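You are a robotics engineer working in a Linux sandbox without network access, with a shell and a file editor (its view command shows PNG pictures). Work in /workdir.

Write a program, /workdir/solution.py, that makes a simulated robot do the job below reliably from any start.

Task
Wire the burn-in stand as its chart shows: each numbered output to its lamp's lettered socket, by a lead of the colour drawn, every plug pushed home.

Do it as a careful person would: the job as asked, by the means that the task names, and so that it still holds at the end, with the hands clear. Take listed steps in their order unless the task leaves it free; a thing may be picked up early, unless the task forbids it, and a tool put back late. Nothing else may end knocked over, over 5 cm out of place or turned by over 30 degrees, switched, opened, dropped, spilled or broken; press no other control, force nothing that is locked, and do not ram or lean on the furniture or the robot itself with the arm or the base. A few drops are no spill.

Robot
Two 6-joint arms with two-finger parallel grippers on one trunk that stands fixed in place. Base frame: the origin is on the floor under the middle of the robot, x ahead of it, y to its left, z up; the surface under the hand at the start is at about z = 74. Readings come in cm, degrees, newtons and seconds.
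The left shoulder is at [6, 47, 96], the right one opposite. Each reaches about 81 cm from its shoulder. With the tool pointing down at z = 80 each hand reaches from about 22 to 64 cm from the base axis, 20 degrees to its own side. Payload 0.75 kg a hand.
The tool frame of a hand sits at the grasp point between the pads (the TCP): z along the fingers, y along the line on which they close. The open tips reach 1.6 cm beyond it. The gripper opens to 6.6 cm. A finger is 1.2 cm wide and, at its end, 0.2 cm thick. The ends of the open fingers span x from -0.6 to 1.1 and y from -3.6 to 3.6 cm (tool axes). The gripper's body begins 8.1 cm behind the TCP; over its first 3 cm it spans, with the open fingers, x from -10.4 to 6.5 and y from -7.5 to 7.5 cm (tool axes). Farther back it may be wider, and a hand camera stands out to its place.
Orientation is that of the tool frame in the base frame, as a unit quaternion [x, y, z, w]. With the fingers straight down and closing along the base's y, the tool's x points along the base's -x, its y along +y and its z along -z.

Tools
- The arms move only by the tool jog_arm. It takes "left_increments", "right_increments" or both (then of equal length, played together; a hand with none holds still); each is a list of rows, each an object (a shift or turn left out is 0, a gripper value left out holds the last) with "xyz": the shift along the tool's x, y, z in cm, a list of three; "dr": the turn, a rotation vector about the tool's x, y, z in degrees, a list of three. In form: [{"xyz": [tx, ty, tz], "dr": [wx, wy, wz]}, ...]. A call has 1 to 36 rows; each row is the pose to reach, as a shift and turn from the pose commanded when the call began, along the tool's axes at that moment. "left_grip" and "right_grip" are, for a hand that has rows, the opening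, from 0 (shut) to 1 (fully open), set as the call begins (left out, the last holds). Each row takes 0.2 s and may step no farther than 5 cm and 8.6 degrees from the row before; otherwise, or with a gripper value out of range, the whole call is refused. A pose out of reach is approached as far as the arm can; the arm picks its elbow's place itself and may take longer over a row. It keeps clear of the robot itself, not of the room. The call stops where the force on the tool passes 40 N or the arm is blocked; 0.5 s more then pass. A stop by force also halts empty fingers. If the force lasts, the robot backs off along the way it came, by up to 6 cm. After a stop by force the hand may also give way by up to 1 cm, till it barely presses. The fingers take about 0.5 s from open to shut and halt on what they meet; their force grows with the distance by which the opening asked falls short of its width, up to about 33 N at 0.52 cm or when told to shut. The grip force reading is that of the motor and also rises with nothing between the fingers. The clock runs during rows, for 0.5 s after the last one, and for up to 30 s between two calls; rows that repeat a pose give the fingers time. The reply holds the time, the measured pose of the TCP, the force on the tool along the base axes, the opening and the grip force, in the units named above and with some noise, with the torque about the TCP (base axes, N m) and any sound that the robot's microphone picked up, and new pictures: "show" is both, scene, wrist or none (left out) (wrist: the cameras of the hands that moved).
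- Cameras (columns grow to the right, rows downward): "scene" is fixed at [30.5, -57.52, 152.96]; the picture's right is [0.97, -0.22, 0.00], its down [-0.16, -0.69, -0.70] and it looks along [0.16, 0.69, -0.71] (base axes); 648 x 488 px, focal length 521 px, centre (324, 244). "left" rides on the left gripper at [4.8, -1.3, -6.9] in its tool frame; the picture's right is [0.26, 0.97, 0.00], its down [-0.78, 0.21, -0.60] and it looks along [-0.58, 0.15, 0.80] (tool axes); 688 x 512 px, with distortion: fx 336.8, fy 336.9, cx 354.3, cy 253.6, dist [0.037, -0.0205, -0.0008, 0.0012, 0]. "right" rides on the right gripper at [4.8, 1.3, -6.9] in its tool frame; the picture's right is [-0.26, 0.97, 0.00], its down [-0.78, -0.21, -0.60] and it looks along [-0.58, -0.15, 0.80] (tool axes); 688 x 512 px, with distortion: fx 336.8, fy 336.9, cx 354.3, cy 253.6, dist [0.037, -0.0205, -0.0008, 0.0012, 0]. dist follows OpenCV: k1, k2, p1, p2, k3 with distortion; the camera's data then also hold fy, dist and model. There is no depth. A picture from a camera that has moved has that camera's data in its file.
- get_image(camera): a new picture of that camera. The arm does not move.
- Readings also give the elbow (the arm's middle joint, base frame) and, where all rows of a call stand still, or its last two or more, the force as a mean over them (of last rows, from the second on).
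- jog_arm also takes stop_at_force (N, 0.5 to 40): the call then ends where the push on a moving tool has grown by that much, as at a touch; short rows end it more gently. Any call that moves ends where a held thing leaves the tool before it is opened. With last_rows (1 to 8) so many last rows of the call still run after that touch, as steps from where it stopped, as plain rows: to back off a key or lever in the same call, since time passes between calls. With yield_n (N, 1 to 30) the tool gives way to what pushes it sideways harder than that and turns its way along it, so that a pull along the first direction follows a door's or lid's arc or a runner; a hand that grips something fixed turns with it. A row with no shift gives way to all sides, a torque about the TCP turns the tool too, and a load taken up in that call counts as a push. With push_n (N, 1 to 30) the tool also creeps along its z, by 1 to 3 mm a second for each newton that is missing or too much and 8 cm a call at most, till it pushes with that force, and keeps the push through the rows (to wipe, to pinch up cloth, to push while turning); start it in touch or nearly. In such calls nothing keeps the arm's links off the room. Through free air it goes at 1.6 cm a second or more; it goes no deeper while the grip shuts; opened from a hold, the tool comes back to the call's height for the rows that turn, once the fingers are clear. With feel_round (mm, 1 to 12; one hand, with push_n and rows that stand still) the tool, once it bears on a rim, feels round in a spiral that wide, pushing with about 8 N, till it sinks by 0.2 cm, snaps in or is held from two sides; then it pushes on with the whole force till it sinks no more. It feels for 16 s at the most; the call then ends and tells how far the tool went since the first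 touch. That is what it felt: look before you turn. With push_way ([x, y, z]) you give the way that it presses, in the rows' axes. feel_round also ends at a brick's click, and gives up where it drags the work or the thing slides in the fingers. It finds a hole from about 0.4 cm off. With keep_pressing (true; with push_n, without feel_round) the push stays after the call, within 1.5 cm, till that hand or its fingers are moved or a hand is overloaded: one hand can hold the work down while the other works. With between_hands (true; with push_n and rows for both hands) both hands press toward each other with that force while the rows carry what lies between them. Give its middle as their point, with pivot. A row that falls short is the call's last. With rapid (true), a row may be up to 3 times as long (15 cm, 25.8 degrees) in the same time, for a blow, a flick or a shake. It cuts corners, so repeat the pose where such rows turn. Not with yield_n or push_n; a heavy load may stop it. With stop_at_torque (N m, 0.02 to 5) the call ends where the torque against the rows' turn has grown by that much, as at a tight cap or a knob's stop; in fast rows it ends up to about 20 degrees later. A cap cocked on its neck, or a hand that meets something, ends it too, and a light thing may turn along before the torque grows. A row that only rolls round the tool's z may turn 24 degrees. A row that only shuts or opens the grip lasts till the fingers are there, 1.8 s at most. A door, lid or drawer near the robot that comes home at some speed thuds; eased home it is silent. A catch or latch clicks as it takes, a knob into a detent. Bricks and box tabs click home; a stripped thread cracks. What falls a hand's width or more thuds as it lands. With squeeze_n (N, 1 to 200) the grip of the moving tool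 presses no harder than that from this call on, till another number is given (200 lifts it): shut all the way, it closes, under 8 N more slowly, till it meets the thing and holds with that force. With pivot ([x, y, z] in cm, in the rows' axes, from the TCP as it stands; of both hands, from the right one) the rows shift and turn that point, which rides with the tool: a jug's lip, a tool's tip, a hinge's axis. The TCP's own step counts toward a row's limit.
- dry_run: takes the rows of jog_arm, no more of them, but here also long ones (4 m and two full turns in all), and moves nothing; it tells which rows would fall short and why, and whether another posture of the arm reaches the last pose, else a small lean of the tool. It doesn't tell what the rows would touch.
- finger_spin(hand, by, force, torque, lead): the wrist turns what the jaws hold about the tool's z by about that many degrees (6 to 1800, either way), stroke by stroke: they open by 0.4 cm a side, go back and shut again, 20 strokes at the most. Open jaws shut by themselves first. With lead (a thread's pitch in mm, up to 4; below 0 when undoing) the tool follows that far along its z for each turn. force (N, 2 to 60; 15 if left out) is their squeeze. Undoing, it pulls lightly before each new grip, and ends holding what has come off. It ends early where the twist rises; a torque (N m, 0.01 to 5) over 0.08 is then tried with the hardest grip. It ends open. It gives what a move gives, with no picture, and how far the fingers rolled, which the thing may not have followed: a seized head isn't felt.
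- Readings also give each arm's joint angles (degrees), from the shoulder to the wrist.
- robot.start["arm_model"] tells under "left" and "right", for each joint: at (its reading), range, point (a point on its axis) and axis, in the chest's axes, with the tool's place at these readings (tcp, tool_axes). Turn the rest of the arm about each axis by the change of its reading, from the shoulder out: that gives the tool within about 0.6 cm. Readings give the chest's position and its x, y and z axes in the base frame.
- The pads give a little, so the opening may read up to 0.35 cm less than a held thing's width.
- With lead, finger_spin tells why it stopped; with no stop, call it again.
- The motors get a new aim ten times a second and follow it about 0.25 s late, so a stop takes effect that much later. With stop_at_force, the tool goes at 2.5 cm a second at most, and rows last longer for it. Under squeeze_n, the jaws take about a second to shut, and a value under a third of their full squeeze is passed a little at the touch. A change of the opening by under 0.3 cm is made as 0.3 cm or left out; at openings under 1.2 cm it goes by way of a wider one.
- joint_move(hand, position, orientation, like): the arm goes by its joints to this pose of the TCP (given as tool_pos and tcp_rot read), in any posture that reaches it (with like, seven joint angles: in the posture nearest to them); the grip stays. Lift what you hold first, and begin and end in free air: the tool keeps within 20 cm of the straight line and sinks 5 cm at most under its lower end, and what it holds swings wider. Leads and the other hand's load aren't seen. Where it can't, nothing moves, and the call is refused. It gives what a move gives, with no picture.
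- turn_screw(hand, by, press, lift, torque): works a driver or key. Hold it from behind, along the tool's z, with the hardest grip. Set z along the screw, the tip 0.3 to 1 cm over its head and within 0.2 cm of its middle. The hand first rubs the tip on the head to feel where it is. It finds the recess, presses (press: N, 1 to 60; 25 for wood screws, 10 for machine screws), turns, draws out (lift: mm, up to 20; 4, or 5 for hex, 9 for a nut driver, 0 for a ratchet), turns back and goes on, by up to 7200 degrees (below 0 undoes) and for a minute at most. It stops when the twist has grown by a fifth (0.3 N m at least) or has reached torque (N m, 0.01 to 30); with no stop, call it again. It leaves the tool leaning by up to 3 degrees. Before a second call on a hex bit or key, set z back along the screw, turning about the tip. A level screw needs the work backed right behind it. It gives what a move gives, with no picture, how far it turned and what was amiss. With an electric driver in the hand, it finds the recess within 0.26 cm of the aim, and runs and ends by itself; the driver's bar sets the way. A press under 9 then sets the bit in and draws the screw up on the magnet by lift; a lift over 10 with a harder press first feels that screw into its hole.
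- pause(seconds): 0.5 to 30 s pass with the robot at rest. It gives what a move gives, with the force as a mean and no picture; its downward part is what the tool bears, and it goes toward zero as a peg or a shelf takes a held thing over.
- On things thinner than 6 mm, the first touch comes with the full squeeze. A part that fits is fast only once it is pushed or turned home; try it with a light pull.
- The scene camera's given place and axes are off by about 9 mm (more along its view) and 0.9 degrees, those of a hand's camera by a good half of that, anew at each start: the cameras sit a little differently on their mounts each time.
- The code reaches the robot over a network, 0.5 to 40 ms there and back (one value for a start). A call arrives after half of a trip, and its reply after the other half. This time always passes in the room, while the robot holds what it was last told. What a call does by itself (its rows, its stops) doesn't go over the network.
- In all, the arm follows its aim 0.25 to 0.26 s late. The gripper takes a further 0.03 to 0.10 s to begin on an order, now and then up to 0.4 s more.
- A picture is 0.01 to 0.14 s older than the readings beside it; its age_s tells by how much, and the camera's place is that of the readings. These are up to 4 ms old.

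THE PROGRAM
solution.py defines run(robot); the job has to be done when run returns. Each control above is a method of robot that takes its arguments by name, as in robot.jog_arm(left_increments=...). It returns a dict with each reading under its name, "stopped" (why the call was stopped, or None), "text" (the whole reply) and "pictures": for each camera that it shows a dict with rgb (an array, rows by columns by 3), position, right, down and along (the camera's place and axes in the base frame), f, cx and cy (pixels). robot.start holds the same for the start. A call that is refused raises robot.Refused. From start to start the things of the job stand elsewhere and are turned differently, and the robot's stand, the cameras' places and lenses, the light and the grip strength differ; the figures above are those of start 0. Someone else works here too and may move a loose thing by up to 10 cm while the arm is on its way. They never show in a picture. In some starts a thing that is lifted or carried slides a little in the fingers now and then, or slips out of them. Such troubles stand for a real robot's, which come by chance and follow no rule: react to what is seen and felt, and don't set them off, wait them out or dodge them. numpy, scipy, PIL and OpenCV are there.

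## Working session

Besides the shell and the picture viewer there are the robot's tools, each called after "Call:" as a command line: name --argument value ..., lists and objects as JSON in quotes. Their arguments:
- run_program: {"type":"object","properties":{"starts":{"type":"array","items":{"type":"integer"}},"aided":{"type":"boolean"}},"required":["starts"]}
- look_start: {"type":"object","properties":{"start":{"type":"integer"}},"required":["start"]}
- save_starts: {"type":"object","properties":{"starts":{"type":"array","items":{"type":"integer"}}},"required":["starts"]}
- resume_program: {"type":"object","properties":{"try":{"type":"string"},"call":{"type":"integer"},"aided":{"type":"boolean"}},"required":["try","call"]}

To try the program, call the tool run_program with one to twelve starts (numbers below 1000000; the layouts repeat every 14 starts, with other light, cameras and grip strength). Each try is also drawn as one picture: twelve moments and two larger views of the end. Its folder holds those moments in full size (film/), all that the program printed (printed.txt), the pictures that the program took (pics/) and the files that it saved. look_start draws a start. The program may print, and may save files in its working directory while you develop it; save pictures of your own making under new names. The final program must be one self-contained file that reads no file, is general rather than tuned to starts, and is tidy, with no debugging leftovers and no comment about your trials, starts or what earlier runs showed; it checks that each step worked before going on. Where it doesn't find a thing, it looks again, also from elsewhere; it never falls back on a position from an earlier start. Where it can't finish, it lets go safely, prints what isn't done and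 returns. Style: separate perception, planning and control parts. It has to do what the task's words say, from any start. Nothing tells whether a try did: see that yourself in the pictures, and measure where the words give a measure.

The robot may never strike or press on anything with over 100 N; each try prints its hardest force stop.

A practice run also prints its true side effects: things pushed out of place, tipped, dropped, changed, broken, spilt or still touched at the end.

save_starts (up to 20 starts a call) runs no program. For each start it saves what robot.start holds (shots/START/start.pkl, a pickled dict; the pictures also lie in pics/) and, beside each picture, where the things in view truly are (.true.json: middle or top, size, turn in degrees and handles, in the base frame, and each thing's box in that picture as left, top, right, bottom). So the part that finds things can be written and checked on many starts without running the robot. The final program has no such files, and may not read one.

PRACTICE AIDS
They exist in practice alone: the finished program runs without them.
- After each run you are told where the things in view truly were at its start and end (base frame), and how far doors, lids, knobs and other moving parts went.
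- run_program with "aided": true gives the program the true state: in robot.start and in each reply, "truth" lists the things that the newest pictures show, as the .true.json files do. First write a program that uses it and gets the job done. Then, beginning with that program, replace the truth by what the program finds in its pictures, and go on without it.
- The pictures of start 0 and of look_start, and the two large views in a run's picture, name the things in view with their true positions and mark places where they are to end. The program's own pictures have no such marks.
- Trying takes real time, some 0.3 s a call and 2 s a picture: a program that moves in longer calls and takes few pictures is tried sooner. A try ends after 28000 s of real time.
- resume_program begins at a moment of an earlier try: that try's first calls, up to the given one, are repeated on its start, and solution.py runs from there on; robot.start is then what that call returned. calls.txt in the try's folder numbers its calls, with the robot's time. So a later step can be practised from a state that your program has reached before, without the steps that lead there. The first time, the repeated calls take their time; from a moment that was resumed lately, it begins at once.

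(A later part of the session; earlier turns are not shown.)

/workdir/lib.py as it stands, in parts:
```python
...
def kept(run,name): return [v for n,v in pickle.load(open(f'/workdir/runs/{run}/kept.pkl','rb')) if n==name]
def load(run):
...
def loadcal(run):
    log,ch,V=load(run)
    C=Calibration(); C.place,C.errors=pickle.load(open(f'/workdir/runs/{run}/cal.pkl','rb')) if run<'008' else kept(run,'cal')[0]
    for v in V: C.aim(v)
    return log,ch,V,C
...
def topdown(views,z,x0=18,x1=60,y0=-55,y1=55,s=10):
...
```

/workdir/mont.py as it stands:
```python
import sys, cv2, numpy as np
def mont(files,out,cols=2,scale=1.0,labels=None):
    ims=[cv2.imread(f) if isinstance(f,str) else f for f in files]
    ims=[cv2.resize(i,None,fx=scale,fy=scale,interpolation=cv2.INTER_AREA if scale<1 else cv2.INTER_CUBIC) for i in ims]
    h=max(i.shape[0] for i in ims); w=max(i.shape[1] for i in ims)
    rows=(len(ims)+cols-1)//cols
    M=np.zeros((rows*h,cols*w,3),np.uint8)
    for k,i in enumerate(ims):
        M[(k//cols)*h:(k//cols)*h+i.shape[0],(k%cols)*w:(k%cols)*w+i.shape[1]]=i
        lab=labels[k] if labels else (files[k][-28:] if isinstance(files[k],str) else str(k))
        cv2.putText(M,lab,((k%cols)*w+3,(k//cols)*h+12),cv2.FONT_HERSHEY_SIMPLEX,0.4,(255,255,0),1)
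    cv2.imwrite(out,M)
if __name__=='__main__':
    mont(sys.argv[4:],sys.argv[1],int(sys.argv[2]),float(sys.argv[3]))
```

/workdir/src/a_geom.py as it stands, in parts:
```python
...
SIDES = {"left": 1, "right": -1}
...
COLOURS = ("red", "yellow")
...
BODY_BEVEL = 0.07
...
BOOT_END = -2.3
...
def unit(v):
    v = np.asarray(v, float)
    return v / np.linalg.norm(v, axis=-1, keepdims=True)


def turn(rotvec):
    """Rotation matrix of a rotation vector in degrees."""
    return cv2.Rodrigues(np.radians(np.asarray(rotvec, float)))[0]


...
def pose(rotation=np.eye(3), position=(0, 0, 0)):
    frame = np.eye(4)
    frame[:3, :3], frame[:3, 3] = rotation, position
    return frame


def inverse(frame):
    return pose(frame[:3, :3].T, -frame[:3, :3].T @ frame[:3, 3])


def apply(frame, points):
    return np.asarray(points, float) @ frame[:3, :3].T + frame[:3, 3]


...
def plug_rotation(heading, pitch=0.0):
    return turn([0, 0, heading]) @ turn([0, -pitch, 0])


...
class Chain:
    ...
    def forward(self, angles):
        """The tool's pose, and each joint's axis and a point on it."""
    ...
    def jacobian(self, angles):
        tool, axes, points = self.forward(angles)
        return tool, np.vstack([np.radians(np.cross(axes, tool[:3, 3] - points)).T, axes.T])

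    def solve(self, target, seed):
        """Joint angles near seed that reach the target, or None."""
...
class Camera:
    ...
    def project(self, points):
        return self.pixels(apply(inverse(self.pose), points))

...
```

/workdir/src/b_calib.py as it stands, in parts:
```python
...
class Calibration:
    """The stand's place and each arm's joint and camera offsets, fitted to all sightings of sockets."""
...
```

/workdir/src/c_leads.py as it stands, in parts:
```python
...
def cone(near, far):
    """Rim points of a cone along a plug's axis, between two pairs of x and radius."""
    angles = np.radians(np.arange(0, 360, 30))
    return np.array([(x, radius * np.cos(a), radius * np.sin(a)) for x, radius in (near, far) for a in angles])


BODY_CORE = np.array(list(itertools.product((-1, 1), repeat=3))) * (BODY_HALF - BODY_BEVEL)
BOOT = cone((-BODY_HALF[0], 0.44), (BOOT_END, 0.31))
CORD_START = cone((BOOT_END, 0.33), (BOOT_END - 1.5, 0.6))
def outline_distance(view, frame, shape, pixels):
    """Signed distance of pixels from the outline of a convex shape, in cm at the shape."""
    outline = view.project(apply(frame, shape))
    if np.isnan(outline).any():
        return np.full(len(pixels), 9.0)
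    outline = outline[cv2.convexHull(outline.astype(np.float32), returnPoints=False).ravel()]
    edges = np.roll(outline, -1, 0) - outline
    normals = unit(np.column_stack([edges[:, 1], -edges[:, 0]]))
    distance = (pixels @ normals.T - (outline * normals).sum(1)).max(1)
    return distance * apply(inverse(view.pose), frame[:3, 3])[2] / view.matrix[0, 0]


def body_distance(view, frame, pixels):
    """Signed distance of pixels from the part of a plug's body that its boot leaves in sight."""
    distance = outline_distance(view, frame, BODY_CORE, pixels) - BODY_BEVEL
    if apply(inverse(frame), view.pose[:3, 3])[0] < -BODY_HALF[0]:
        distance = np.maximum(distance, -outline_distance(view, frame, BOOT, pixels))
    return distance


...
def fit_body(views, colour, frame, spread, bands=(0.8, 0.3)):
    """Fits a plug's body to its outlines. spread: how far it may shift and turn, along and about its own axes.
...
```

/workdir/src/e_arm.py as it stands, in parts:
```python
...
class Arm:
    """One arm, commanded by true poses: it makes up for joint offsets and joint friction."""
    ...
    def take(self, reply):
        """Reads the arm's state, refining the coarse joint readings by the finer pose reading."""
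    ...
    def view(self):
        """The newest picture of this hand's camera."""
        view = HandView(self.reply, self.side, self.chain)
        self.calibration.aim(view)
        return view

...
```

```bash
cd /workdir && cut -c1-230 runs/008_start0/notes.txt | head -120
```

```text
left [ 61.44   8.27 105.35 -32.68  56.21  77.18] [-0.1  -0.15  0.44 -0.9   0.29  0.06]
left [ 44.11   3.02 117.62 -28.02  49.29  76.1 ] [-0.06  0.16 -0.21  0.57 -0.06 -0.3 ]
left [ 30.78   9.98 141.23  62.7  -24.02 -37.31] [ 0.01  0.02 -0.04  0.15 -0.23 -0.31]
left [ 39.09  16.99 122.41 -21.3   17.4   32.29] [-0.11 -0.09 -0.08 -0.55  0.38  0.66]
left [ 55.57  20.73 113.34 -58.3   43.2  108.39] [-0.04  0.06  0.21  0.15  0.12  0.53]
left [ 56.65  23.27 100.92 -38.78  33.09  65.91] [ 0.13  0.03  0.08  0.03 -0.34 -0.52]
left [ 49.05  25.69  96.92 -41.69  41.    77.1 ] [-0.07 -0.14  0.08 -0.36  0.02  0.  ]
left [52.93 25.31 77.92 -9.18 72.41 65.1 ] [ 0.04  0.26 -0.02  0.04 -0.09  0.22]
left [ 70.38   4.75 113.63 -63.79  58.66 104.1 ] [ 0.01 -0.1   0.41 -0.25 -0.34  0.53]
right [ 62.19   8.41 104.93 -32.11  56.08  77.38] [ 0.37 -0.48  0.38  0.2   0.01 -0.49]
right [ 44.25   2.96 117.82 -28.07  49.14  76.1 ] [ 0.04 -0.2  -0.16 -0.55 -0.06  0.07]
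right [ 30.8   10.27 141.37  59.71 -23.32 -34.18] [ 0.13 -0.44  0.18 -1.19 -0.47 -0.41]
right [ 39.09  16.99 122.37 -17.81  16.71  29.39] [ 0.04 -0.32 -0.11 -0.66 -0.09 -0.8 ]
right [ 55.69  20.61 112.99 -58.92  43.74 109.51] [-0.24 -0.18 -0.19 -0.59  0.98  0.1 ]
right [ 56.49  23.18 101.09 -38.89  32.72  65.6 ] [ 0.05  0.02  0.05 -0.04 -0.2   0.17]
right [ 49.25  25.61  96.96 -41.69  41.21  77.  ] [ 0.07  0.08  0.03  0.56  0.   -0.17]
right [52.44 24.99 78.83 -8.78 71.51 64.99] [-0.1   0.01  0.18 -0.5  -0.24  0.11]
right [ 70.4    4.5  112.94 -64.57  59.43 104.69] [-0.23  0.03 -0.39 -0.44  0.82  0.03]
calibrated [9, 7, 3, 4, 5, 9, 6, 5, 8, 8, 3, 0, 5, 5, 7, 4, 5, 4] [0, 1, 2, 3, 4, 5, 6, 7] [51.14  6.12 76.94 -0.3 ] {'left': array([-0.56,  0.06, -0.14,  2.63, -2.16,  2.08,  0.54,  0.1 , -0.18, -0.22,  0.45, -0.26,  0.  ,  0.1 ,
chart [(0, 2, 0), (1, 0, 1), (2, 1, 1), (3, 5, 0), (4, 3, 1), (5, 4, 0), (6, 7, 0), (7, 6, 1)]
survey 6 loose 10 paired 8
wire red [36.11 44.29 74.74] 29 -> (0, 0) [51.31 37.62 76.94] call 29
over left 40 0.84 [ 39.3  -15.08 151.85 117.37 -45.37 -63.84] [ 39.67 -15.12 151.86 117.17 -45.57 -63.77]
 approach 1 [ 0.39  0.39 -0.41 -2.84  0.95  0.12] 0.93 3.1 z 0.39
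 approach 2 [ 0.28  0.32 -0.29 -2.86  2.02  0.31] 0.91 5.7 z 0.51
 down [-0.11 -0.04 -0.1  -0.04  0.19 -0.45] [-6.  -1.4  6.6]
 shut 1.18 [ 0.05 -0.32 -0.11 -0.4   0.11 -0.31]
 held [-0.18  0.02  0.24 -1.79 -1.22 -0.76] 0.87 2.2 1.18
 aim [0.   0.03 0.03] [-1.   0.   1.3]
 held [ 0.02 -0.01 -0.   -1.48 -0.49 -0.11] 0.88 2.2 1.18
 mouth [-0.07  0.08  0.    1.36  0.54  0.55] [ 18.62  25.24 128.59  50.13 -16.95 -35.63]
 push snap [0.96, 0.21, 0.11] [-0.08  0.04  0.15  0.46 -3.42  0.25] [-10.25, 2.56, 4.2] 5.6 and): it sank and bears again, or is held from
survey 6 loose 7 paired 6
wire red [42.49 42.44 74.78] 90 -> (1, 2) [57.21 19.59 82.74] call 50
over left 35 0.2 [ 30.36  22.22  99.25 -32.51  81.25 131.89] [ 30.43  22.08  99.6  -32.64  81.35 131.82]
 approach 1 [ 0.    0.51 -0.46 -2.2  -1.62 -2.09] 0.93 3.1 z 0.38
 approach 2 [-0.01  0.48 -0.4  -2.37 -2.22 -2.34] 0.91 6.1 z 0.43
 down [ 0.11 -0.09 -0.2  -0.15 -0.04 -0.28] [-1.5 -1.5  5.7]
 shut 1.18 [-0.04 -0.04 -0.2  -0.49  0.    0.38]
 held [-0.14  0.07  0.09 -1.    0.84 -0.96] 0.87 2.1 1.18
 aim [-0.   -0.03  0.03] [-1.2  0.2  0.5]
 held [ 0.08  0.03 -0.03 -0.31 -0.36 -0.01] 0.87 2.2 1.18
 mouth [-0.04 -0.04 -0.11  0.46  0.22  0.17] [ 37.43  33.31  91.99 -43.36  32.95  70.09]
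 push None [0.0, -0.29, -0.16] [ 0.46  0.52 -0.79  1.89  0.45  0.99] [-11.35, 1.19, -0.55] 17.5 
SETBACK the plug did not snap in
survey 7 loose 11 paired 8
wire yellow [35.86 26.27 74.71] -4 -> (0, 1) [51.26 28.62 76.94] call 72
over left 35 0.2 [ 53.94  -8.67 143.89 -62.48  33.35 100.55] [ 57.01  -7.52 141.95 -59.98  35.46 100.48]
 approach 1 [ 0.43  0.04 -0.42 -3.82  3.01 -1.69] 0.92 3.6 z 0.34
 approach 2 [ 0.2   0.03 -0.23 -0.73  4.22 -0.97] 0.9 6.6 z 0.53
 down [-1.99 -1.05 -0.86 -0.16  2.27 -0.82] [1.6 3.4 9.8]
 shut 0.41 [-1.53 -0.53 -0.7   0.28  1.93  0.07]
SETBACK the fingers did not close on the plug alone
survey 8 loose 13 paired 8
wire yellow [34.69 27.06 74.57] 5 -> (0, 2) [51.21 19.62 76.94] call 89
over left 35 0.2 [ 58.08  -6.63 140.49 -56.66  41.63 105.95] [ 60.67  -5.59 139.13 -53.67  43.38 105.36]
 approach 1 [ 0.42  0.06 -0.34 -4.69  0.32 -0.5 ] 0.93 3.7 z 0.29
 approach 2 [ 0.19  0.01 -0.11 -1.46  2.06  0.26] 0.9 6.7 z 0.52
 down [-1.72 -0.93 -0.82  0.22  1.99 -1.05] [ 0.7  2.7 11.2]
 shut 0.0 [-1.74 -0.53 -0.83 -0.36  2.01  1.3 ]
SETBACK the fingers did not close on the plug alone
survey 8 loose 15 paired 14
wire red [39.95 21.43 74.64] 0 -> (0, 3) [51.17 10.62 76.94] call 107
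over left 35 0.2 [ 55.95   3.87 128.63 -60.09  39.2  102.26] [ 57.34   4.67 127.68 -58.46  39.54 101.66]
 approach 1 [ 0.22  0.03 -0.16  0.89  4.72 -0.36] 0.9 3.2 z 0.53
 approach 2 [ 0.23  0.03 -0.17  0.88  4.83 -0.39] 0.9 6.3 z 0.52
 down [-1.52 -0.98 -1.03  0.3   1.96 -1.34] [ 1.   2.1 14.6]
 shut 0.0 [-1.51 -0.48 -0.85 -0.01  1.89  0.36]
SETBACK the fingers did not close on the plug alone
survey 8 loose 15 paired 14
wire yellow [34.33 27.17 74.56] 6 -> (0, 4) [51.12  1.62 76.94] call 125
over left 35 0.2 [ 59.13  -6.95 141.47 -57.26  42.65 107.96] [ 61.85  -5.74 139.77 -54.7   44.21 107.59]
 approach 1 [ 0.44  0.09 -0.33 -5.64  0.5   0.62] 0.92 3.6 z 0.29
 approach 2 [ 0.22  0.06 -0.12  0.39  2.91  2.22] 0.9 6.6 z 0.49
 down [-1.75 -0.67 -0.73 -0.15  1.85 -0.2 ] [1.7 1.5 7.8]
 shut 0.41 [-1.52 -0.62 -0.68 -0.34  1.8   0.46]
SETBACK the fingers did not close on the plug alone
survey 8 loose 14 paired 12
wire red [40.01 16.78 74.51] -4 -> (0, 5) [51.07 -7.38 76.94] call 143
NO PLAN
survey 8 loose 13 paired 8
wire red [42.72  4.71 74.87] 9 -> (0, 6) [ 51.02 -16.38  76.94] call 152
over right 35 0.2 [ 68.79  42.24  66.06 -42.12  56.92  78.36] [ 68.39  41.28  66.75 -41.73  56.76  78.34]
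 approach 1 [ 0.41  0.05 -0.56  1.41  4.84  0.26] 0.93 3.2 z 0.37
 approach 2 [ 0.46  0.05 -0.6   1.52  4.72  0.43] 0.93 6.4 z 0.33
 down [-0.22 -0.14 -0.25 -0.24  0.51 -0.49] [-2.2 -4.8  2.8]
 shut 1.18 [-0.14  0.05 -0.26  0.04  0.18  0.17]
 held [-0.05 -0.05  0.11  1.07  1.27 -0.55] 0.87 2.3 1.18
 aim [-0.   -0.01 -0.02] [-0.2  0.4  1. ]
 held [-0.03 -0.01  0.02  1.04 -0.29  0.03] 0.88 2.4 1.18
 mouth [ 0.04  0.08  0.09 -0.84  0.16 -0.13] [ 45.7   37.22  99.94 -60.05  30.05  95.02]
 push snap [0.92, -0.1, -0.44] [-0.36  0.2   0.22 -1.37 -0.53 -3.22] [-10.33, -0.35, 0.01] 17.3 hand): it sank and bears again, or is held fro
survey 6 loose 8 paired 8
wire red [44.07 -1.55 74.75] 53 -> (1, 7) [ 56.98 -25.41  82.74] call 174
over right 25 1.2 [49.02 25.33 91.84  4.62 32.22 -6.93] [49.14 24.82 92.2   3.91 32.04 -6.8 ]
 approach 1 [ 0.26  0.27 -0.52 -2.41  4.29  0.55] 0.94 3.3 z 0.29
 approach 2 [ 0.29  0.27 -0.53 -2.34  5.08  0.67] 0.93 6.9 z 0.28
 down [-0.12 -0.1  -0.28 -0.3  -0.1   0.37] [-5.1 -5.1  5.9]
 shut 1.18 [ 0.15 -0.46 -0.29 -0.45  0.72 -0.58]
 held [ 0.04 -0.16  0.    1.02  1.3   0.55] 0.91 2.9 1.18
 aim [-0.   -0.03 -0.04] [0.5 0.4 1.2]
 held [ 0.02  0.   -0.05  0.63 -0.38 -0.45] 0.9 2.8 1.18
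 mouth [ 0.1  -0.    0.08 -0.59  0.15  0.83] [ 29.64  30.44  93.52 -24.59  36.02  47.87]
 push snap [0.7, 0.0, 0.04] [-0.41  0.14  0.36  0.3  -2.65  0.19] [-10.12, -3.21, 2.71] 4.3 hand): it sank and bears again, or is held fro
survey 8 loose 7 paired 6
wire yellow [45.71 -9.96 74.7 ] 27 -> (0, 7) [ 50.98 -25.38  76.94] call 197
over right 35 0.37 [ 50.07  16.24 110.46 -45.61  21.65  61.96] [ 50.23  15.8  111.07 -43.88  21.07  59.79]
 approach 1 [ 0.59  0.22 -0.51  0.87  3.96 -0.01] 0.93 3.3 z 0.25
 approach 2 [ 0.55  0.18 -0.47  0.54  4.21  0.1 ] 0.91 6.5 z 0.29
 down [-0.32 -0.12 -0.27  0.06  0.83 -0.14] [-1.3 -2.4  3.3]
 shut 1.18 [-0.18 -0.21 -0.27 -0.29  0.41 -0.32]
 held [-0.24  0.01  0.2   0.92  2.46 -0.27] 0.88 2.3 1.18
 aim [0.   0.   0.03] [-0.4 -0.9  2.5]
 held [ 0.01 -0.02 -0.03  1.04 -0.68  0.13] 0.9 2.4 1.18
 mouth [-0.02 -0.03 -0.02 -1.11  0.83 -0.17] [ 36.17  30.39 115.28 -84.07  21.82 112.68]
 push None [0.85, 0.09, -0.34] [-0.15  0.07  0.19 -0.85 -2.24  0.82] [-12.3, -2.21, 1.96] 6.1 hand): it sank and bears again, or is held fro
SETBACK the plug did not snap in
survey 12 loose 13 paired 10
end 603.4 226 cpu 75.953877297
```

```bash
cd /workdir && for s in 2 3 6; do echo == $s; grep -v -E '^(left|right) ' runs/008_start$s/notes.txt | grep -E 'calib|wire|over|mouth|push|SETB|STOP|HEARD|shut|approach 2' | cut -c1-170 | head -32; done; python3 - <<'E'
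import pickle
log=pickle.load(open('/workdir/runs/008_start0/log.pkl','rb'))
for i,(n,kw,r) in enumerate(log):
    if 'push_n' in kw and not r['stopped']: print(i,r['text'][r['text'].index('left joints allow'):]); break
E
```

```text
== 2
calibrated [9, 7, 5, 4, 6, 7, 6, 5, 6, 8, 3, 0, 5, 5, 7, 5, 5, 5] [0, 1, 2, 3, 4, 5, 6, 7] [50.86  6.91 76.96  0.81] {'left': array([-1.09, -0.26,  0.39,  0.98,  0.08, -0
wire red [35.04 40.75 74.73] 24 -> (0, 0) [50.42 38.4  76.96] call 29
over left 40 0.7 [ 51.41 -13.97 153.9  112.85 -50.36 -53.74] [ 51.43 -13.39 153.29 113.07 -50.25 -54.28]
 approach 2 [ 0.31  0.19 -0.33 -5.25  5.    0.94] 0.92 6.1 z 0.44
 shut 1.2 [ 0.01 -0.15 -0.1  -0.34  0.37 -0.07]
 mouth [-0.13  0.13 -0.12  0.51  0.47  0.71] [ 18.26  23.92 131.71  43.8  -18.65 -27.88]
 push None [0.08, -1.02, 0.24] [ 0.37  1.27 -0.7   0.98  1.2   0.66] [-10.9, 1.35, 1.88] 14.6 
SETBACK the plug did not snap in
wire yellow [43.71 27.2  74.72] 19 -> (0, 1) [50.54 29.41 76.96] call 51
over left 35 0.2 [ 51.43   9.53 121.62 -57.22  47.75 109.41] [ 51.45   8.97 122.81 -57.86  48.81 110.78]
 approach 2 [ 0.52  0.27 -0.49 -4.03  4.32 -1.36] 0.93 7.2 z 0.26
   STOPPED 55 stopped in row 3 (left hand): the force on the tool passed its limit at 40 N (the readings are from after the stop); the commanded pose is now the measured 
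 shut 0.0 [-0.93  0.77 -1.61  0.39  1.6   0.21]
SETBACK the fingers did not close on the plug alone
wire yellow [43.95 27.24 74.69] 19 -> (0, 2) [50.67 20.41 76.96] call 68
over left 35 0.2 [ 50.9   10.   121.42 -56.32  48.2  108.7 ] [ 50.35   8.88 122.04 -55.61  48.04 107.9 ]
 approach 2 [ 0.49  0.22 -0.45 -4.03  2.59 -1.03] 0.93 7.1 z 0.27
 shut 1.19 [-0.13  0.12 -0.27 -0.31  0.49 -0.14]
 mouth [-0.36  0.11  0.07  1.8   5.26  0.43] [ 41.49  33.7  108.22 -71.71  24.4  103.82]
 push snap [0.93, 0.07, -0.16] [-0.28  0.03  0.05  1.26  3.12  0.56] [-10.15, 4.77, -0.2] 3.5 and): it sank and bears again, or is held from
wire yellow [42.65 31.69 74.54] 20 -> (1, 1) [56.54 29.49 82.76] call 89
over left 35 0.2 [ 46.12   2.67 130.04 -58.03  44.58 109.03] [ 46.73   2.84 130.74 -58.29  44.59 109.02]
 approach 2 [ 0.3   0.19 -0.21 -5.73  2.13  0.3 ] 0.91 6.7 z 0.37
 shut 1.19 [-0.41  0.07 -0.51  0.34  1.07 -0.65]
 mouth [ 0.06  0.31  0.99 -1.47  1.66 -0.46] [ 28.59  27.44 110.59 -83.    22.09 105.73]
 push None [-0.04, 0.87, 0.48] [ 1.4  -0.55  0.5  -0.69  4.39 -1.6 ] [-12.18, 0.26, -2.2] 10.6 
SETBACK the plug did not snap in
wire red [47.92 37.   74.83] -37 -> (0, 3) [50.8  11.41 76.96] call 113
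over left 40 0.86 [  12.94  -11.97  148.87 -171.82    5.06  157.01] [  -1.67    0.15  134.11 -112.42  -26.6    84.08]
 approach 2 [ 0.49 -0.16 -0.48 -2.17  1.92  0.09] 0.93 7.5 z 0.38
 shut 0.0 [  2.65  -3.47  -3.74  -9.66  11.56 -17.24]
SETBACK the fingers did not close on the plug alone
== 3
calibrated [9, 5, 5, 5, 6, 6, 5, 5, 4, 9, 3, 4, 6, 6, 7, 7, 0, 4] [0, 1, 2, 3, 4, 5, 6, 7] [50.24  6.34 76.98  0.28] {'left': array([ 1.22,  0.29, -0.03, -3.93,  0.58,  0
wire red [35.92 41.94 74.64] -17 -> (0, 0) [50.09 37.84 76.98] call 29
over left 40 0.9 [  -0.57  -28.99  162.46 -116.11  -13.22  104.17] [  -0.83  -28.86  162.03 -117.6   -13.02  105.1 ]
 approach 2 [ 0.33 -0.12 -0.28 -1.86  2.61 -0.21] 0.91 6.5 z 0.38
 shut 1.21 [ 0.01  0.33 -0.12  0.32  0.4   1.26]
 mouth [ 0.05 -0.   -0.1   0.81 -0.14  0.29] [ 19.36  24.01 132.87  43.64 -20.95 -27.06]
 push None [0.13, -0.87, 0.2] [ 0.34  1.09 -0.65  0.5  -0.54  0.19] [-10.81, 1.04, 0.53] 18.0 
SETBACK the plug did not snap in
== 6
calibrated [6, 0, 0, 6, 3, 8, 4, 5, 3, 10, 7, 5, 7, 8, 8, 5, 6, 5] [0, 1, 2, 3, 4, 5, 6, 7] [50.19 -8.62 76.82  0.15] {'left': array([-0.73, -0.41,  0.38,  1.6 ,  1.14, -
wire red [41.62 32.29 74.45] 36 -> (0, 0) [50.1  22.88 76.82] call 29
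over left 35 0.2 [ 48.37   7.07 123.36 -46.87  55.94 113.9 ] [ 48.46   8.   122.09 -47.59  56.78 114.35]
 approach 2 [ 0.41  0.46 -0.21 -3.94  0.29  0.14] 0.93 6.4 z 0.42
 shut 1.19 [-0.1   0.08 -0.2  -0.56  0.32  0.92]
 mouth [-0.05 -0.08 -0.09  0.88  0.04 -0.04] [ 39.87  30.67 113.11 -72.72  24.02 103.55]
 push snap [0.94, 0.09, 0.15] [-0.36 -0.12  0.13 -0.01 -3.29  0.24] [-9.0, 2.86, 3.54] 7.9 and): it sank and bears again, or is held from
wire red [44.65 28.48 74.58] 60 -> (1, 2) [56.15  4.89 82.62] call 50
over left 35 0.2 [ 48.88  26.99  92.79 -39.47  79.03 123.16] [ 48.62  26.99  92.74 -38.99  78.64 122.83]
 approach 2 [ 0.4   0.62 -0.37 -4.61  0.81 -3.18] 0.92 6.6 z 0.38
 shut 1.19 [-0.05 -0.04 -0.25 -0.19  0.01  0.01]
 mouth [ 0.28 -0.16  0.64  0.67 -0.6  -0.03] [ 49.58  51.01  58.41 -32.38  52.44  64.76]
 push snap [1.05, 0.6, -0.76] [-0.52 -0.08  0.28  0.74 -3.13  2.78] [-11.42, 0.7, 0.19] 17.2 and): it sank and bears again, or is held from
wire yellow [35.5  12.19 74.62] -11 -> (0, 1) [50.13 13.88 76.82] call 73
over left 35 0.2 [ 68.32   9.88 118.91 -51.5   40.72  93.58] [ 67.04   9.21 119.   -49.35  40.59  91.27]
 approach 2 [ 0.5   0.1  -0.44 -1.85  2.05 -0.62] 0.92 7.1 z 0.36
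 shut 1.19 [-0.28  0.1  -0.17  0.41  0.34 -0.27]
 mouth [ 0.07 -0.02  0.    1.61 -0.27 -0.96] [ 48.18  38.47  95.35 -50.08  33.4   87.8 ]
 push None [0.04, -0.01, 0.0] [ 0.48  0.28 -0.7   1.56 -0.57 -0.64] [-10.36, 1.43, -0.53] 17.8 
SETBACK the plug did not snap in
wire yellow [47.28 12.94 74.69] 29 -> (0, 2) [50.15  4.88 76.82] call 96
over left 35 0.2 [ 56.24  33.14  77.08 -39.2   70.33  99.07] [ 57.03  34.77  76.4  -37.85  70.92  99.93]
 approach 2 [ 0.4   0.32 -0.38 -4.16  2.54 -1.05] 0.91 6.9 z 0.49
 shut 1.37 [-0.48  0.04 -0.19  0.51  0.14  0.51]
SETBACK the fingers did not close on the plug alone
wire red [38.81  8.02 74.54] -29 -> (0, 3) [50.18 -4.12 76.82] call 114
wire yellow [46.83 13.09 74.81] 29 -> (0, 4) [ 50.2  -13.12  76.82] call 123
wire red [ 43.99 -14.45  74.55] 41 -> (0, 5) [ 50.23 -22.12  76.82] call 132
over right 45 2.06 [ 40.28   6.55 132.81  -2.45 -10.74   3.5 ] [ 40.29   7.66 131.13  -2.21  -9.69   1.83]
 approach 2 [ 0.29  0.22 -0.27 -1.81  5.21 -0.48] 0.92 5.2 z 0.46
 shut 1.19 [-0.14  0.1  -0.05 -0.27  0.01  0.42]
 mouth [ 0.16  0.08  0.27 -1.37 -0.06  0.7 ] [ 43.32  33.21 116.83  79.21 -30.35 -44.43]
62 left joints allow a turn about the tool's z of: [240.0, -110.0]
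the left tool went since the first touch: [0.0, -0.29, -0.16]
chest position: [-0.03, -0.01, 96.01]
chest axes: [[1.0, 0.0, 0.0004], [0.0, 1.0, -0.0001], [-0.0004, 0.0001, 1.0]]
```

```bash
cd /workdir && cat >> lib.py <<'E'
def surveys(run,which=None,y0=-60,y1=55,s=8):
    log,ch,V,C=loadcal(run); ims=[]
    for k,(call,n,plugs) in enumerate(kept(run,'survey')):
        if which is not None and k not in which: continue
        S=[v for v in V if v.call<call][-n:]
        im,px,G=topdown(S,75,x0=18,x1=58,y0=y0,y1=y1,s=s)
        for c,F,q,sock,cord,doubt in plugs:
            cv2.arrowedLine(im,px(F[:3,3]),px(apply(F,[3,0,0])),(255,255,255) if cord is not None else (255,0,255),1)
            if cord is not None: cv2.polylines(im,[np.array([px(p) for p in cord])],False,(255,128,0),1)
        cv2.putText(im,f'call {call}',(30,12),0,0.4,(255,255,255))
        ims.append(im)
    return ims
def pics(run,calls,out='tmp/m.png',cols=3,scale=0.66,crop=None,gain=1.4):
    log,ch,V=load(run); W=[v for v in V if v.call in calls]
    ims=[np.clip(v.rgb[::-1,::-1,::-1]*gain,0,255).astype(np.uint8) for v in W] if crop is None else [np.clip(v.rgb[crop[0]:crop[1],crop[2]:crop[3]][::-1,::-1,::-1]*gain,0,255).astype(np.uint8) for v in W]
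    mont(ims,out,cols,scale,[f'{v.call} {v.side}' for v in W])
E
python3 - <<'E'
import os; os.chdir('/workdir')
exec(open('lib.py').read())
mont(surveys('008_start0',[0,1,2,7,8,9]),'tmp/m.png',2,1.0)
E
```

```text
(no output)
```

View /workdir/tmp/m.png

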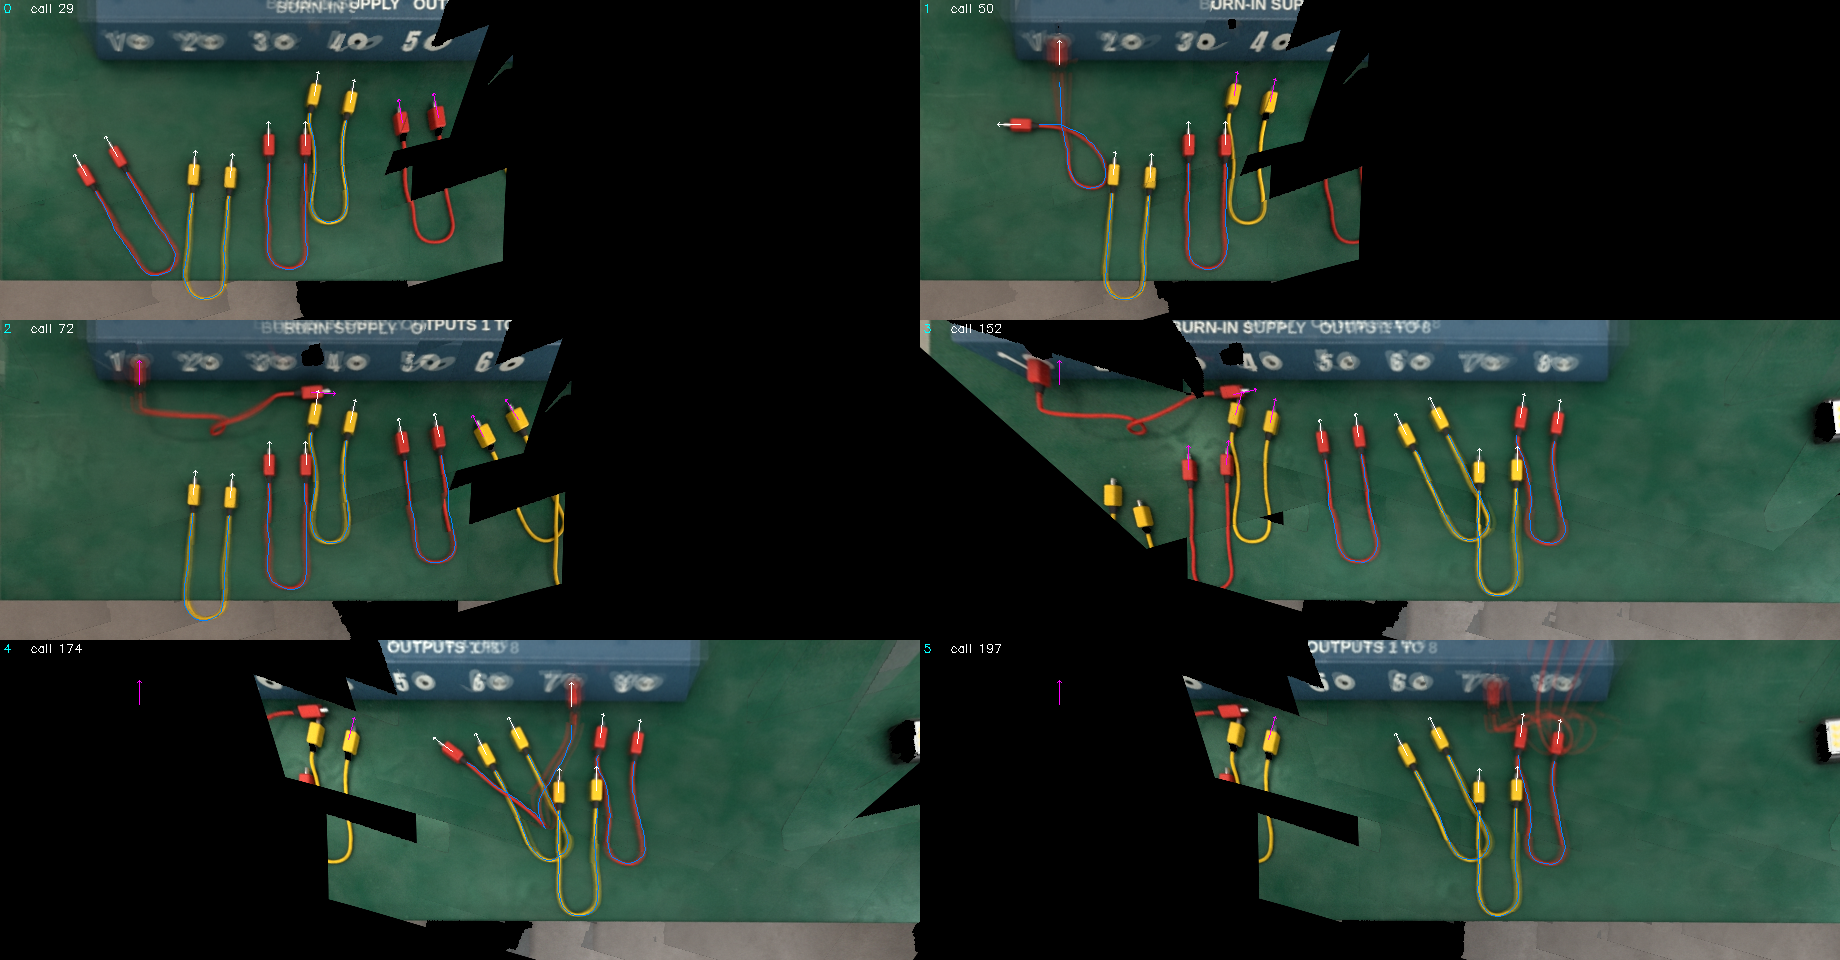

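```bash
cd /workdir && cat > tmp/t.py <<'E'
exec(open('lib.py').read())
import re
D=[]
for run in ['008_start0','008_start2','008_start3','008_start6']:
    log,ch,V,C=loadcal(run)
    for l in open(f'runs/{run}/notes.txt'):
        m=re.match(r'wire (\w+) \[(.*?)\] (-?\d+) .* call (\d+)',l)
        if m:
            c=COLOURS.index(m[1]); p=np.array(m[2].split(),float); p[2]=C.table+.65; call=int(m[4])
            W=[v for v in V if call<=v.call<call+6 and abs(v.opening-2.5)<.3][:2]
            if len(W)==2:
                F,q,a=fit_body(W,c,pose(plug_rotation(float(m[3])),p),[.5,.5,.01,.1,.1,6])
                if q>0.75: D.append((W,c,F,run,call,C.table))
print(len(D)); pickle.dump(D,open('tmp/D.pkl','wb'))
ims=[]
for W,c,F,run,call,_ in D[:12]:
    v=W[1]; u=v.project(F[:3,3]).astype(int); k=4
    x0,y0=u[0]-45,u[1]-45
    im=cv2.resize(np.clip(v.rgb[y0:y0+90,x0:x0+90,::-1]*1.5,0,255).astype(np.uint8),None,fx=k,fy=k,interpolation=cv2.INTER_CUBIC)
    px=(np.mgrid[0:90*k,0:90*k].reshape(2,-1).T[:,::-1]+.5)/k-.5+[x0,y0]
    d=body_distance(v,F,px).reshape(90*k,90*k); im[np.abs(d)<0.006]=(255,255,255)
    m=cv2.resize(v.maps[y0:y0+90,x0:x0+90,c],None,fx=k,fy=k,interpolation=cv2.INTER_LINEAR); im[np.abs(m-.5)<0.06]=(255,0,0)
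    ims.append(im)
mont(ims,'tmp/m.png',4,1.0)
E
python3 tmp/t.py
```

```text
20
```

View /workdir/tmp/m.png

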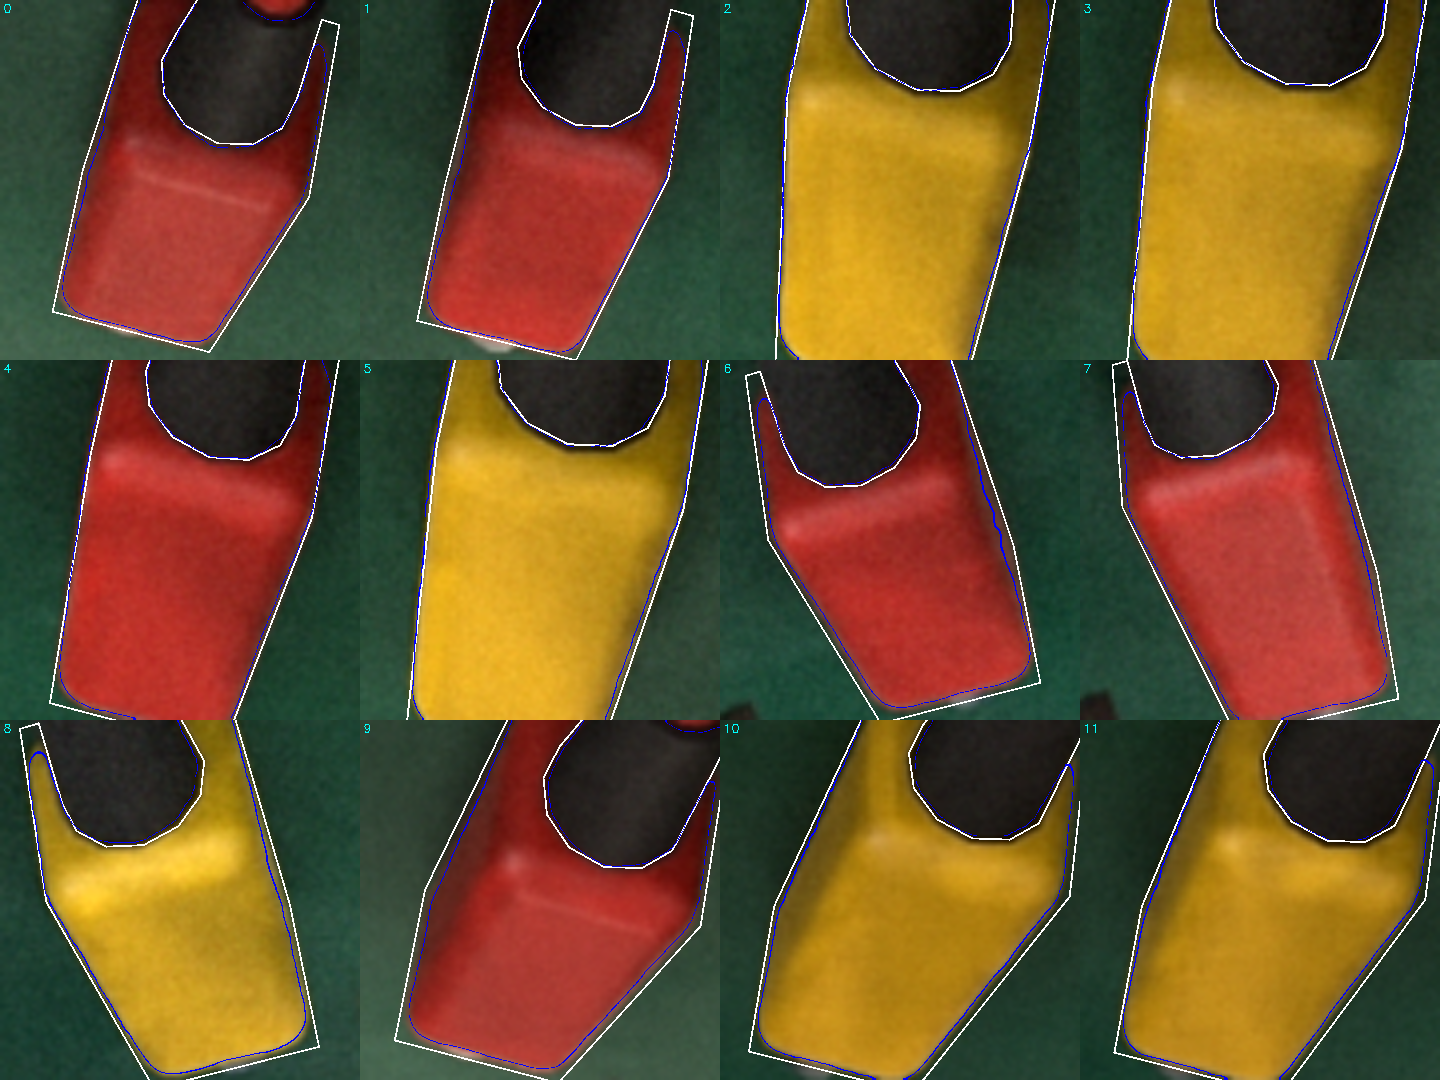

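```bash
cd /workdir && python3 - <<'E'
s=open('src/c_leads.py').read()
old=s[s.index("    edges = np.roll(outline, -1, 0) - outline"):s.index("def body_distance")]
s=s.replace(old,'''    edges = np.roll(outline, -1, 0) - outline
    ways = unit(edges)
    normals = ways[:, ::-1] * [1, -1]
    beyond = pixels @ normals.T - (outline * normals).sum(1)
    along = pixels @ ways.T - (outline * ways).sum(1)
    past = along - np.clip(along, 0, (edges * ways).sum(1))
    distance = np.where(beyond.max(1) > 0, np.sqrt((beyond ** 2 + past ** 2).min(1)), beyond.max(1))
    return distance * apply(inverse(view.pose), frame[:3, 3])[2] / view.matrix[0, 0]


''')
open('src/c_leads.py','w').write(s)
E
cat > tmp/t2.py <<'E'
exec(open('lib.py').read())
D=pickle.load(open('tmp/D.pkl','rb'))
def setm(L,W,b,r0,r1):
    global BODY_HALF,BODY_BEVEL,BODY_CORE,BOOT
    BODY_HALF=np.array([L,W,W]); BODY_BEVEL=b
    BODY_CORE = np.array(list(itertools.product((-1, 1), repeat=3))) * (BODY_HALF - BODY_BEVEL)
    BOOT = cone((-L, r0), (BOOT_END, r1))
def ev(p):
    setm(*p); out=[]
    for W,c,F,run,call,tb in D:
        G,q,a=fit_body(W[1:],c,F,[.7,.5,.5,3,6,6],bands=(0.3,))
        out.append([q,G[2,3]-tb,np.degrees(np.arcsin(G[2,0])),c])
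    out=np.array(out)
    return out
for p in [(1.3,.65,.07,.44,.31),(1.3,.65,.15,.44,.31),(1.3,.65,.2,.44,.31),(1.3,.65,.25,.44,.31),(1.3,.65,.2,.46,.31),(1.3,.65,.2,.48,.33),(1.3,.65,.2,.46,.35),(1.25,.65,.2,.46,.33),(1.3,.63,.2,.46,.33),(1.3,.65,.17,.46,.33)]:
    o=ev(p); print(p,np.round(o.mean(0)[:3],3).tolist(),o.std(0)[:3],'red z',o[o[:,3]==0,1].mean().round(2),'yel z',o[o[:,3]==1,1].mean().round(2))
E
python3 tmp/t2.py
```

```text
(1.3, 0.65, 0.07, 0.44, 0.31) [0.922, 0.397, 0.683] [0.01 0.08 1.07] red z 0.4 yel z 0.39
(1.3, 0.65, 0.15, 0.44, 0.31) [0.924, 0.559, 0.014] [0.01 0.07 1.12] red z 0.56 yel z 0.56
(1.3, 0.65, 0.2, 0.44, 0.31) [0.927, 0.668, -0.445] [0.01 0.07 1.23] red z 0.67 yel z 0.67
(1.3, 0.65, 0.25, 0.44, 0.31) [0.938, 0.797, -0.868] [0.01 0.07 0.99] red z 0.8 yel z 0.8
(1.3, 0.65, 0.2, 0.46, 0.31) [0.924, 0.623, 0.435] [0.01 0.07 1.22] red z 0.62 yel z 0.63
(1.3, 0.65, 0.2, 0.48, 0.33) [0.918, 0.581, 1.303] [0.01 0.07 1.2 ] red z 0.57 yel z 0.59
(1.3, 0.65, 0.2, 0.46, 0.35) [0.923, 0.62, 0.482] [0.01 0.07 1.23] red z 0.61 yel z 0.63
(1.25, 0.65, 0.2, 0.46, 0.33) [0.924, 0.667, 1.672] [0.01 0.07 1.19] red z 0.66 yel z 0.68
(1.3, 0.63, 0.2, 0.46, 0.33) [0.92, 0.748, 0.056] [0.01 0.09 1.25] red z 0.74 yel z 0.76
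(1.3, 0.65, 0.17, 0.46, 0.33) [0.922, 0.555, 0.724] [0.01 0.07 1.15] red z 0.55 yel z 0.56
```

```bash
cd /workdir && sed -i 's/^BODY_BEVEL = .*/BODY_BEVEL = 0.2/' src/a_geom.py && sed -i 's/BOOT = cone((-BODY_HALF\[0\], 0.44)/BOOT = cone((-BODY_HALF[0], 0.45)/' src/c_leads.py && cat >> lib.py <<'E'
def leads(run,side):
    """per call: read angles, command angles, joint torque from wrench"""
    log=pickle.load(open(f'/workdir/runs/{run}/log.pkl','rb'))
    class Rb: start=log[0][2]
    A=Arm(Rb,side,Calibration()); cmd=A.chain.forward(A.read_angles)[0]; out=[]; ok=True
    for i,(n,kw,r) in enumerate(log[1:],1):
        if side+'_increments' not in kw: continue
        A.take(r); row=kw[side+'_increments'][-1]
        cmd=cmd@pose(turn(row['dr']),row['xyz'])
        if r['stopped']: cmd=A.chain.forward(A.read_angles)[0]; ok=True
        elif 'push_n' in kw: ok=False
        q=A.chain.solve(cmd,A.read_angles)
        if q is None or not ok: continue
        J=A.chain.jacobian(A.read_angles)[1]
        tau=(np.degrees(J[:3])/100).T@np.array(r[side+'_wrist_force'])+J[3:].T@np.array(r[side+'_wrist_torque'])
        out.append((i,A.read_angles.copy(),q,tau,r))
    return out
E
cat > tmp/t.py <<'E'
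exec(open('lib.py').read())
for run in ['007_start2','007_start3','007_start6','008_start0','008_start2','008_start6']:
  for side in SIDES:
    o=leads(run,side)
    if len(o)<8: continue
    L=np.array([x[2]-x[1] for x in o]); T=np.array([x[3] for x in o])
    res=[]
    for j in range(6):
        p=np.polyfit(L[:,j],T[:,j],1); res.append(f'{-np.degrees(p[0]):6.1f}({np.corrcoef(L[:,j],T[:,j])[0,1]:.2f},{L[:,j].mean():.2f}+-{L[:,j].std():.2f},t{T[:,j].std():.2f})')
    print(run,side,len(o),*res)
E
python3 tmp/t.py
```

```text
007_start2 left 17   33.2(-0.49,0.02+-0.32,t0.38)    2.4(-0.05,-0.23+-0.52,t0.40)   97.0(-0.82,0.14+-0.46,t0.95)    4.6(-0.19,-0.10+-0.33,t0.14)   32.3(-0.18,-0.23+-0.19,t0.60)    1.7(-0.34,0.11+-0.29,t0.03)
007_start2 right 19   27.7(-0.59,0.07+-0.40,t0.33)   -5.3(0.20,0.17+-0.58,t0.27)   67.8(-0.79,-0.33+-0.64,t0.96)    6.6(-0.35,-0.53+-0.43,t0.14)    2.1(-0.02,0.19+-0.28,t0.59)    0.9(-0.27,0.28+-0.40,t0.02)
007_start3 left 17  -11.5(0.24,0.05+-0.33,t0.27)    9.9(-0.34,-0.31+-0.59,t0.30)   76.1(-0.82,0.23+-0.48,t0.78)    0.2(-0.01,-0.11+-0.39,t0.13)  -21.6(0.17,-0.29+-0.24,t0.53)    2.4(-0.53,0.13+-0.40,t0.03)
007_start3 right 19   12.2(-0.26,0.19+-0.41,t0.33)   18.2(-0.50,0.24+-0.58,t0.37)   75.3(-0.79,-0.39+-0.48,t0.80)    1.6(-0.13,-0.68+-0.56,t0.12)   97.9(-0.56,0.15+-0.19,t0.57)    1.5(-0.39,0.50+-0.51,t0.03)
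007_start6 left 17   28.7(-0.55,-0.05+-0.40,t0.37)   -2.9(0.10,-0.08+-0.54,t0.28)   64.4(-0.63,0.03+-0.50,t0.89)   -3.7(0.23,-0.27+-0.44,t0.12)   50.3(-0.40,-0.07+-0.25,t0.56)    2.2(-0.68,-0.03+-0.59,t0.03)
007_start6 right 19   14.5(-0.31,-0.02+-0.35,t0.28)   10.2(-0.34,-0.03+-0.52,t0.27)   72.5(-0.80,-0.04+-0.53,t0.84)   -0.0(0.00,-0.28+-0.32,t0.12)  -55.0(0.39,-0.08+-0.24,t0.59)    3.1(-0.56,0.04+-0.37,t0.04)
008_start0 left 50   15.6(-0.31,-0.01+-0.32,t0.28)   34.4(-0.49,0.17+-0.60,t0.75)   45.3(-0.61,-0.25+-0.55,t0.72)    0.7(-0.08,0.05+-0.81,t0.13)    6.2(-0.08,-0.10+-0.44,t0.57)    0.4(-0.16,-0.03+-0.77,t0.04)
008_start0 right 99   21.7(-0.28,0.08+-0.31,t0.41)   21.2(-0.17,0.29+-0.51,t1.10)   66.8(-0.75,-0.31+-0.59,t0.93)    2.1(-0.22,0.19+-0.95,t0.16)    2.2(-0.03,0.13+-0.40,t0.49)    0.4(-0.15,-0.03+-0.92,t0.04)
008_start2 left 73   72.4(-0.79,-0.07+-0.47,t0.76)  106.5(-0.84,0.06+-0.86,t1.91)  158.1(-0.83,-0.32+-0.61,t2.04)   23.0(-0.60,-0.06+-0.58,t0.39)   40.8(-0.50,0.01+-0.38,t0.55)    1.7(-0.40,0.13+-0.55,t0.04)
008_start2 right 59   -1.6(0.36,0.70+-3.88,t0.29)    0.7(-0.37,5.33+-10.94,t0.35)   -0.7(0.13,-7.67+-10.62,t1.01)   -0.1(0.20,-11.51+-22.54,t0.13)   -0.1(0.04,-0.66+-9.76,t0.64)   -0.0(0.07,9.65+-16.19,t0.04)
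008_start6 left 69    4.7(-0.07,-0.03+-0.28,t0.34)   59.6(-0.50,0.21+-0.65,t1.35)   60.1(-0.56,-0.18+-0.50,t0.93)    4.1(-0.23,0.09+-0.65,t0.20)   40.2(-0.47,0.04+-0.41,t0.62)    0.5(-0.12,0.01+-0.56,t0.04)
008_start6 right 50    0.7(-0.01,0.11+-0.29,t0.27)   21.6(-0.35,0.14+-0.49,t0.53)   52.2(-0.48,-0.04+-0.46,t0.87)    1.4(-0.10,-0.29+-0.56,t0.13)   12.2(-0.12,-0.17+-0.34,t0.58)    0.7(-0.22,0.17+-0.69,t0.04)
```

```bash
cd /workdir && cat > tmp/t.py <<'E'
exec(open('lib.py').read())
log=pickle.load(open('runs/008_start2/log.pkl','rb'))
n=0
for i,a,q,tau,r in leads('008_start2','right'):
    if np.abs(q-a).max()>3 and n<5: n+=1; print(i,a,q,r['right_tool_pos'],r['text'][r['text'].index('chest axes'):][60:])
print(log[113][1].keys(), len(log[113][1]['left_increments']),log[113][2]['text'][-300:], log[112][2]['left_joint angles'],log[113][2]['left_joint angles'])
for run in ('008_start3','008_start6'):
    log=pickle.load(open(f'runs/{run}/log.pkl','rb'))
    for n,kw,r in log[-3:]: print(run,len(kw.get('left_increments',kw.get('right_increments'))),r['left_joint angles'],r['right_joint angles'],r['text'][r['text'].index('chest axes'):][60:])
E
python3 tmp/t.py; tail -8 runs/008_start6/notes.txt | cut -c1-200
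```

```text
148 [49.79 26.04 74.87  5.6  89.97 49.52] [53.68 33.23 63.04 -7.2  83.98 55.41] [33.08, -11.96, 95.14] 0]]
stops so far: 1, the hardest at 40 N
149 [ 50.97   6.4  117.6  -29.51  65.8   98.1 ] [ 53.01  15.64 109.63 -46.41  62.71 114.44] [33.17, -27.76, 90.65] 0]]
stops so far: 1, the hardest at 40 N
150 [ 50.72  17.81 125.92 -36.5   48.34 110.82] [ 49.98  29.4  111.77 -55.46  50.37 126.47] [32.36, -28.8, 80.75] 0]]
stops so far: 1, the hardest at 40 N
151 [ 50.75  17.83 125.95 -36.57  48.32 110.8 ] [ 49.98  29.4  111.77 -55.46  50.37 126.47] [32.35, -28.8, 80.74] 0]]
stops so far: 1, the hardest at 40 N
152 [ 47.93  -6.48 124.72 -16.51  78.04  84.79] [ 51.97   2.77 119.62 -29.99  68.14 100.58] [26.04, -33.1, 93.82] 0]]
stops so far: 1, the hardest at 40 N
 shut 1.19 [-0.14  0.1  -0.05 -0.27  0.01  0.42]
 held [-0.03 -0.14  0.04  0.99  0.8  -0.15] 0.86 1.6 1.19
 aim None [-0.2 -1.6  1.9]
 held [ 0.03 -0.    0.    1.13 -0.38 -0.24] 0.88 1.7 1.19
 mouth [ 0.16  0.08  0.27 -1.37 -0.06  0.7 ] [ 43.32  33.21 116.83  79.21 -30.35 -44.43]
 push None [0.05, -0.1, -0.09] [ 0.51  0.43  0.95  0.97 -2.8  -0.7 ] [-9.68, -0.73, -0.56] 18.0 
SETBACK the plug did not snap in
end 437.5 152 cpu 45.74307461Traceback (most recent call last):
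  File "/workdir/tmp/t.py", line 6, in <module>
    print(log[113][1].keys(), len(log[113][1]['left_increments']),log[113][2]['text'][-300:], log[112][2]['left_joint angles'],log[113][2]['left_joint angles'])
                                  ~~~~~~~~~~~^^^^^^^^^^^^^^^^^^^
KeyError: 'left_increments'
```

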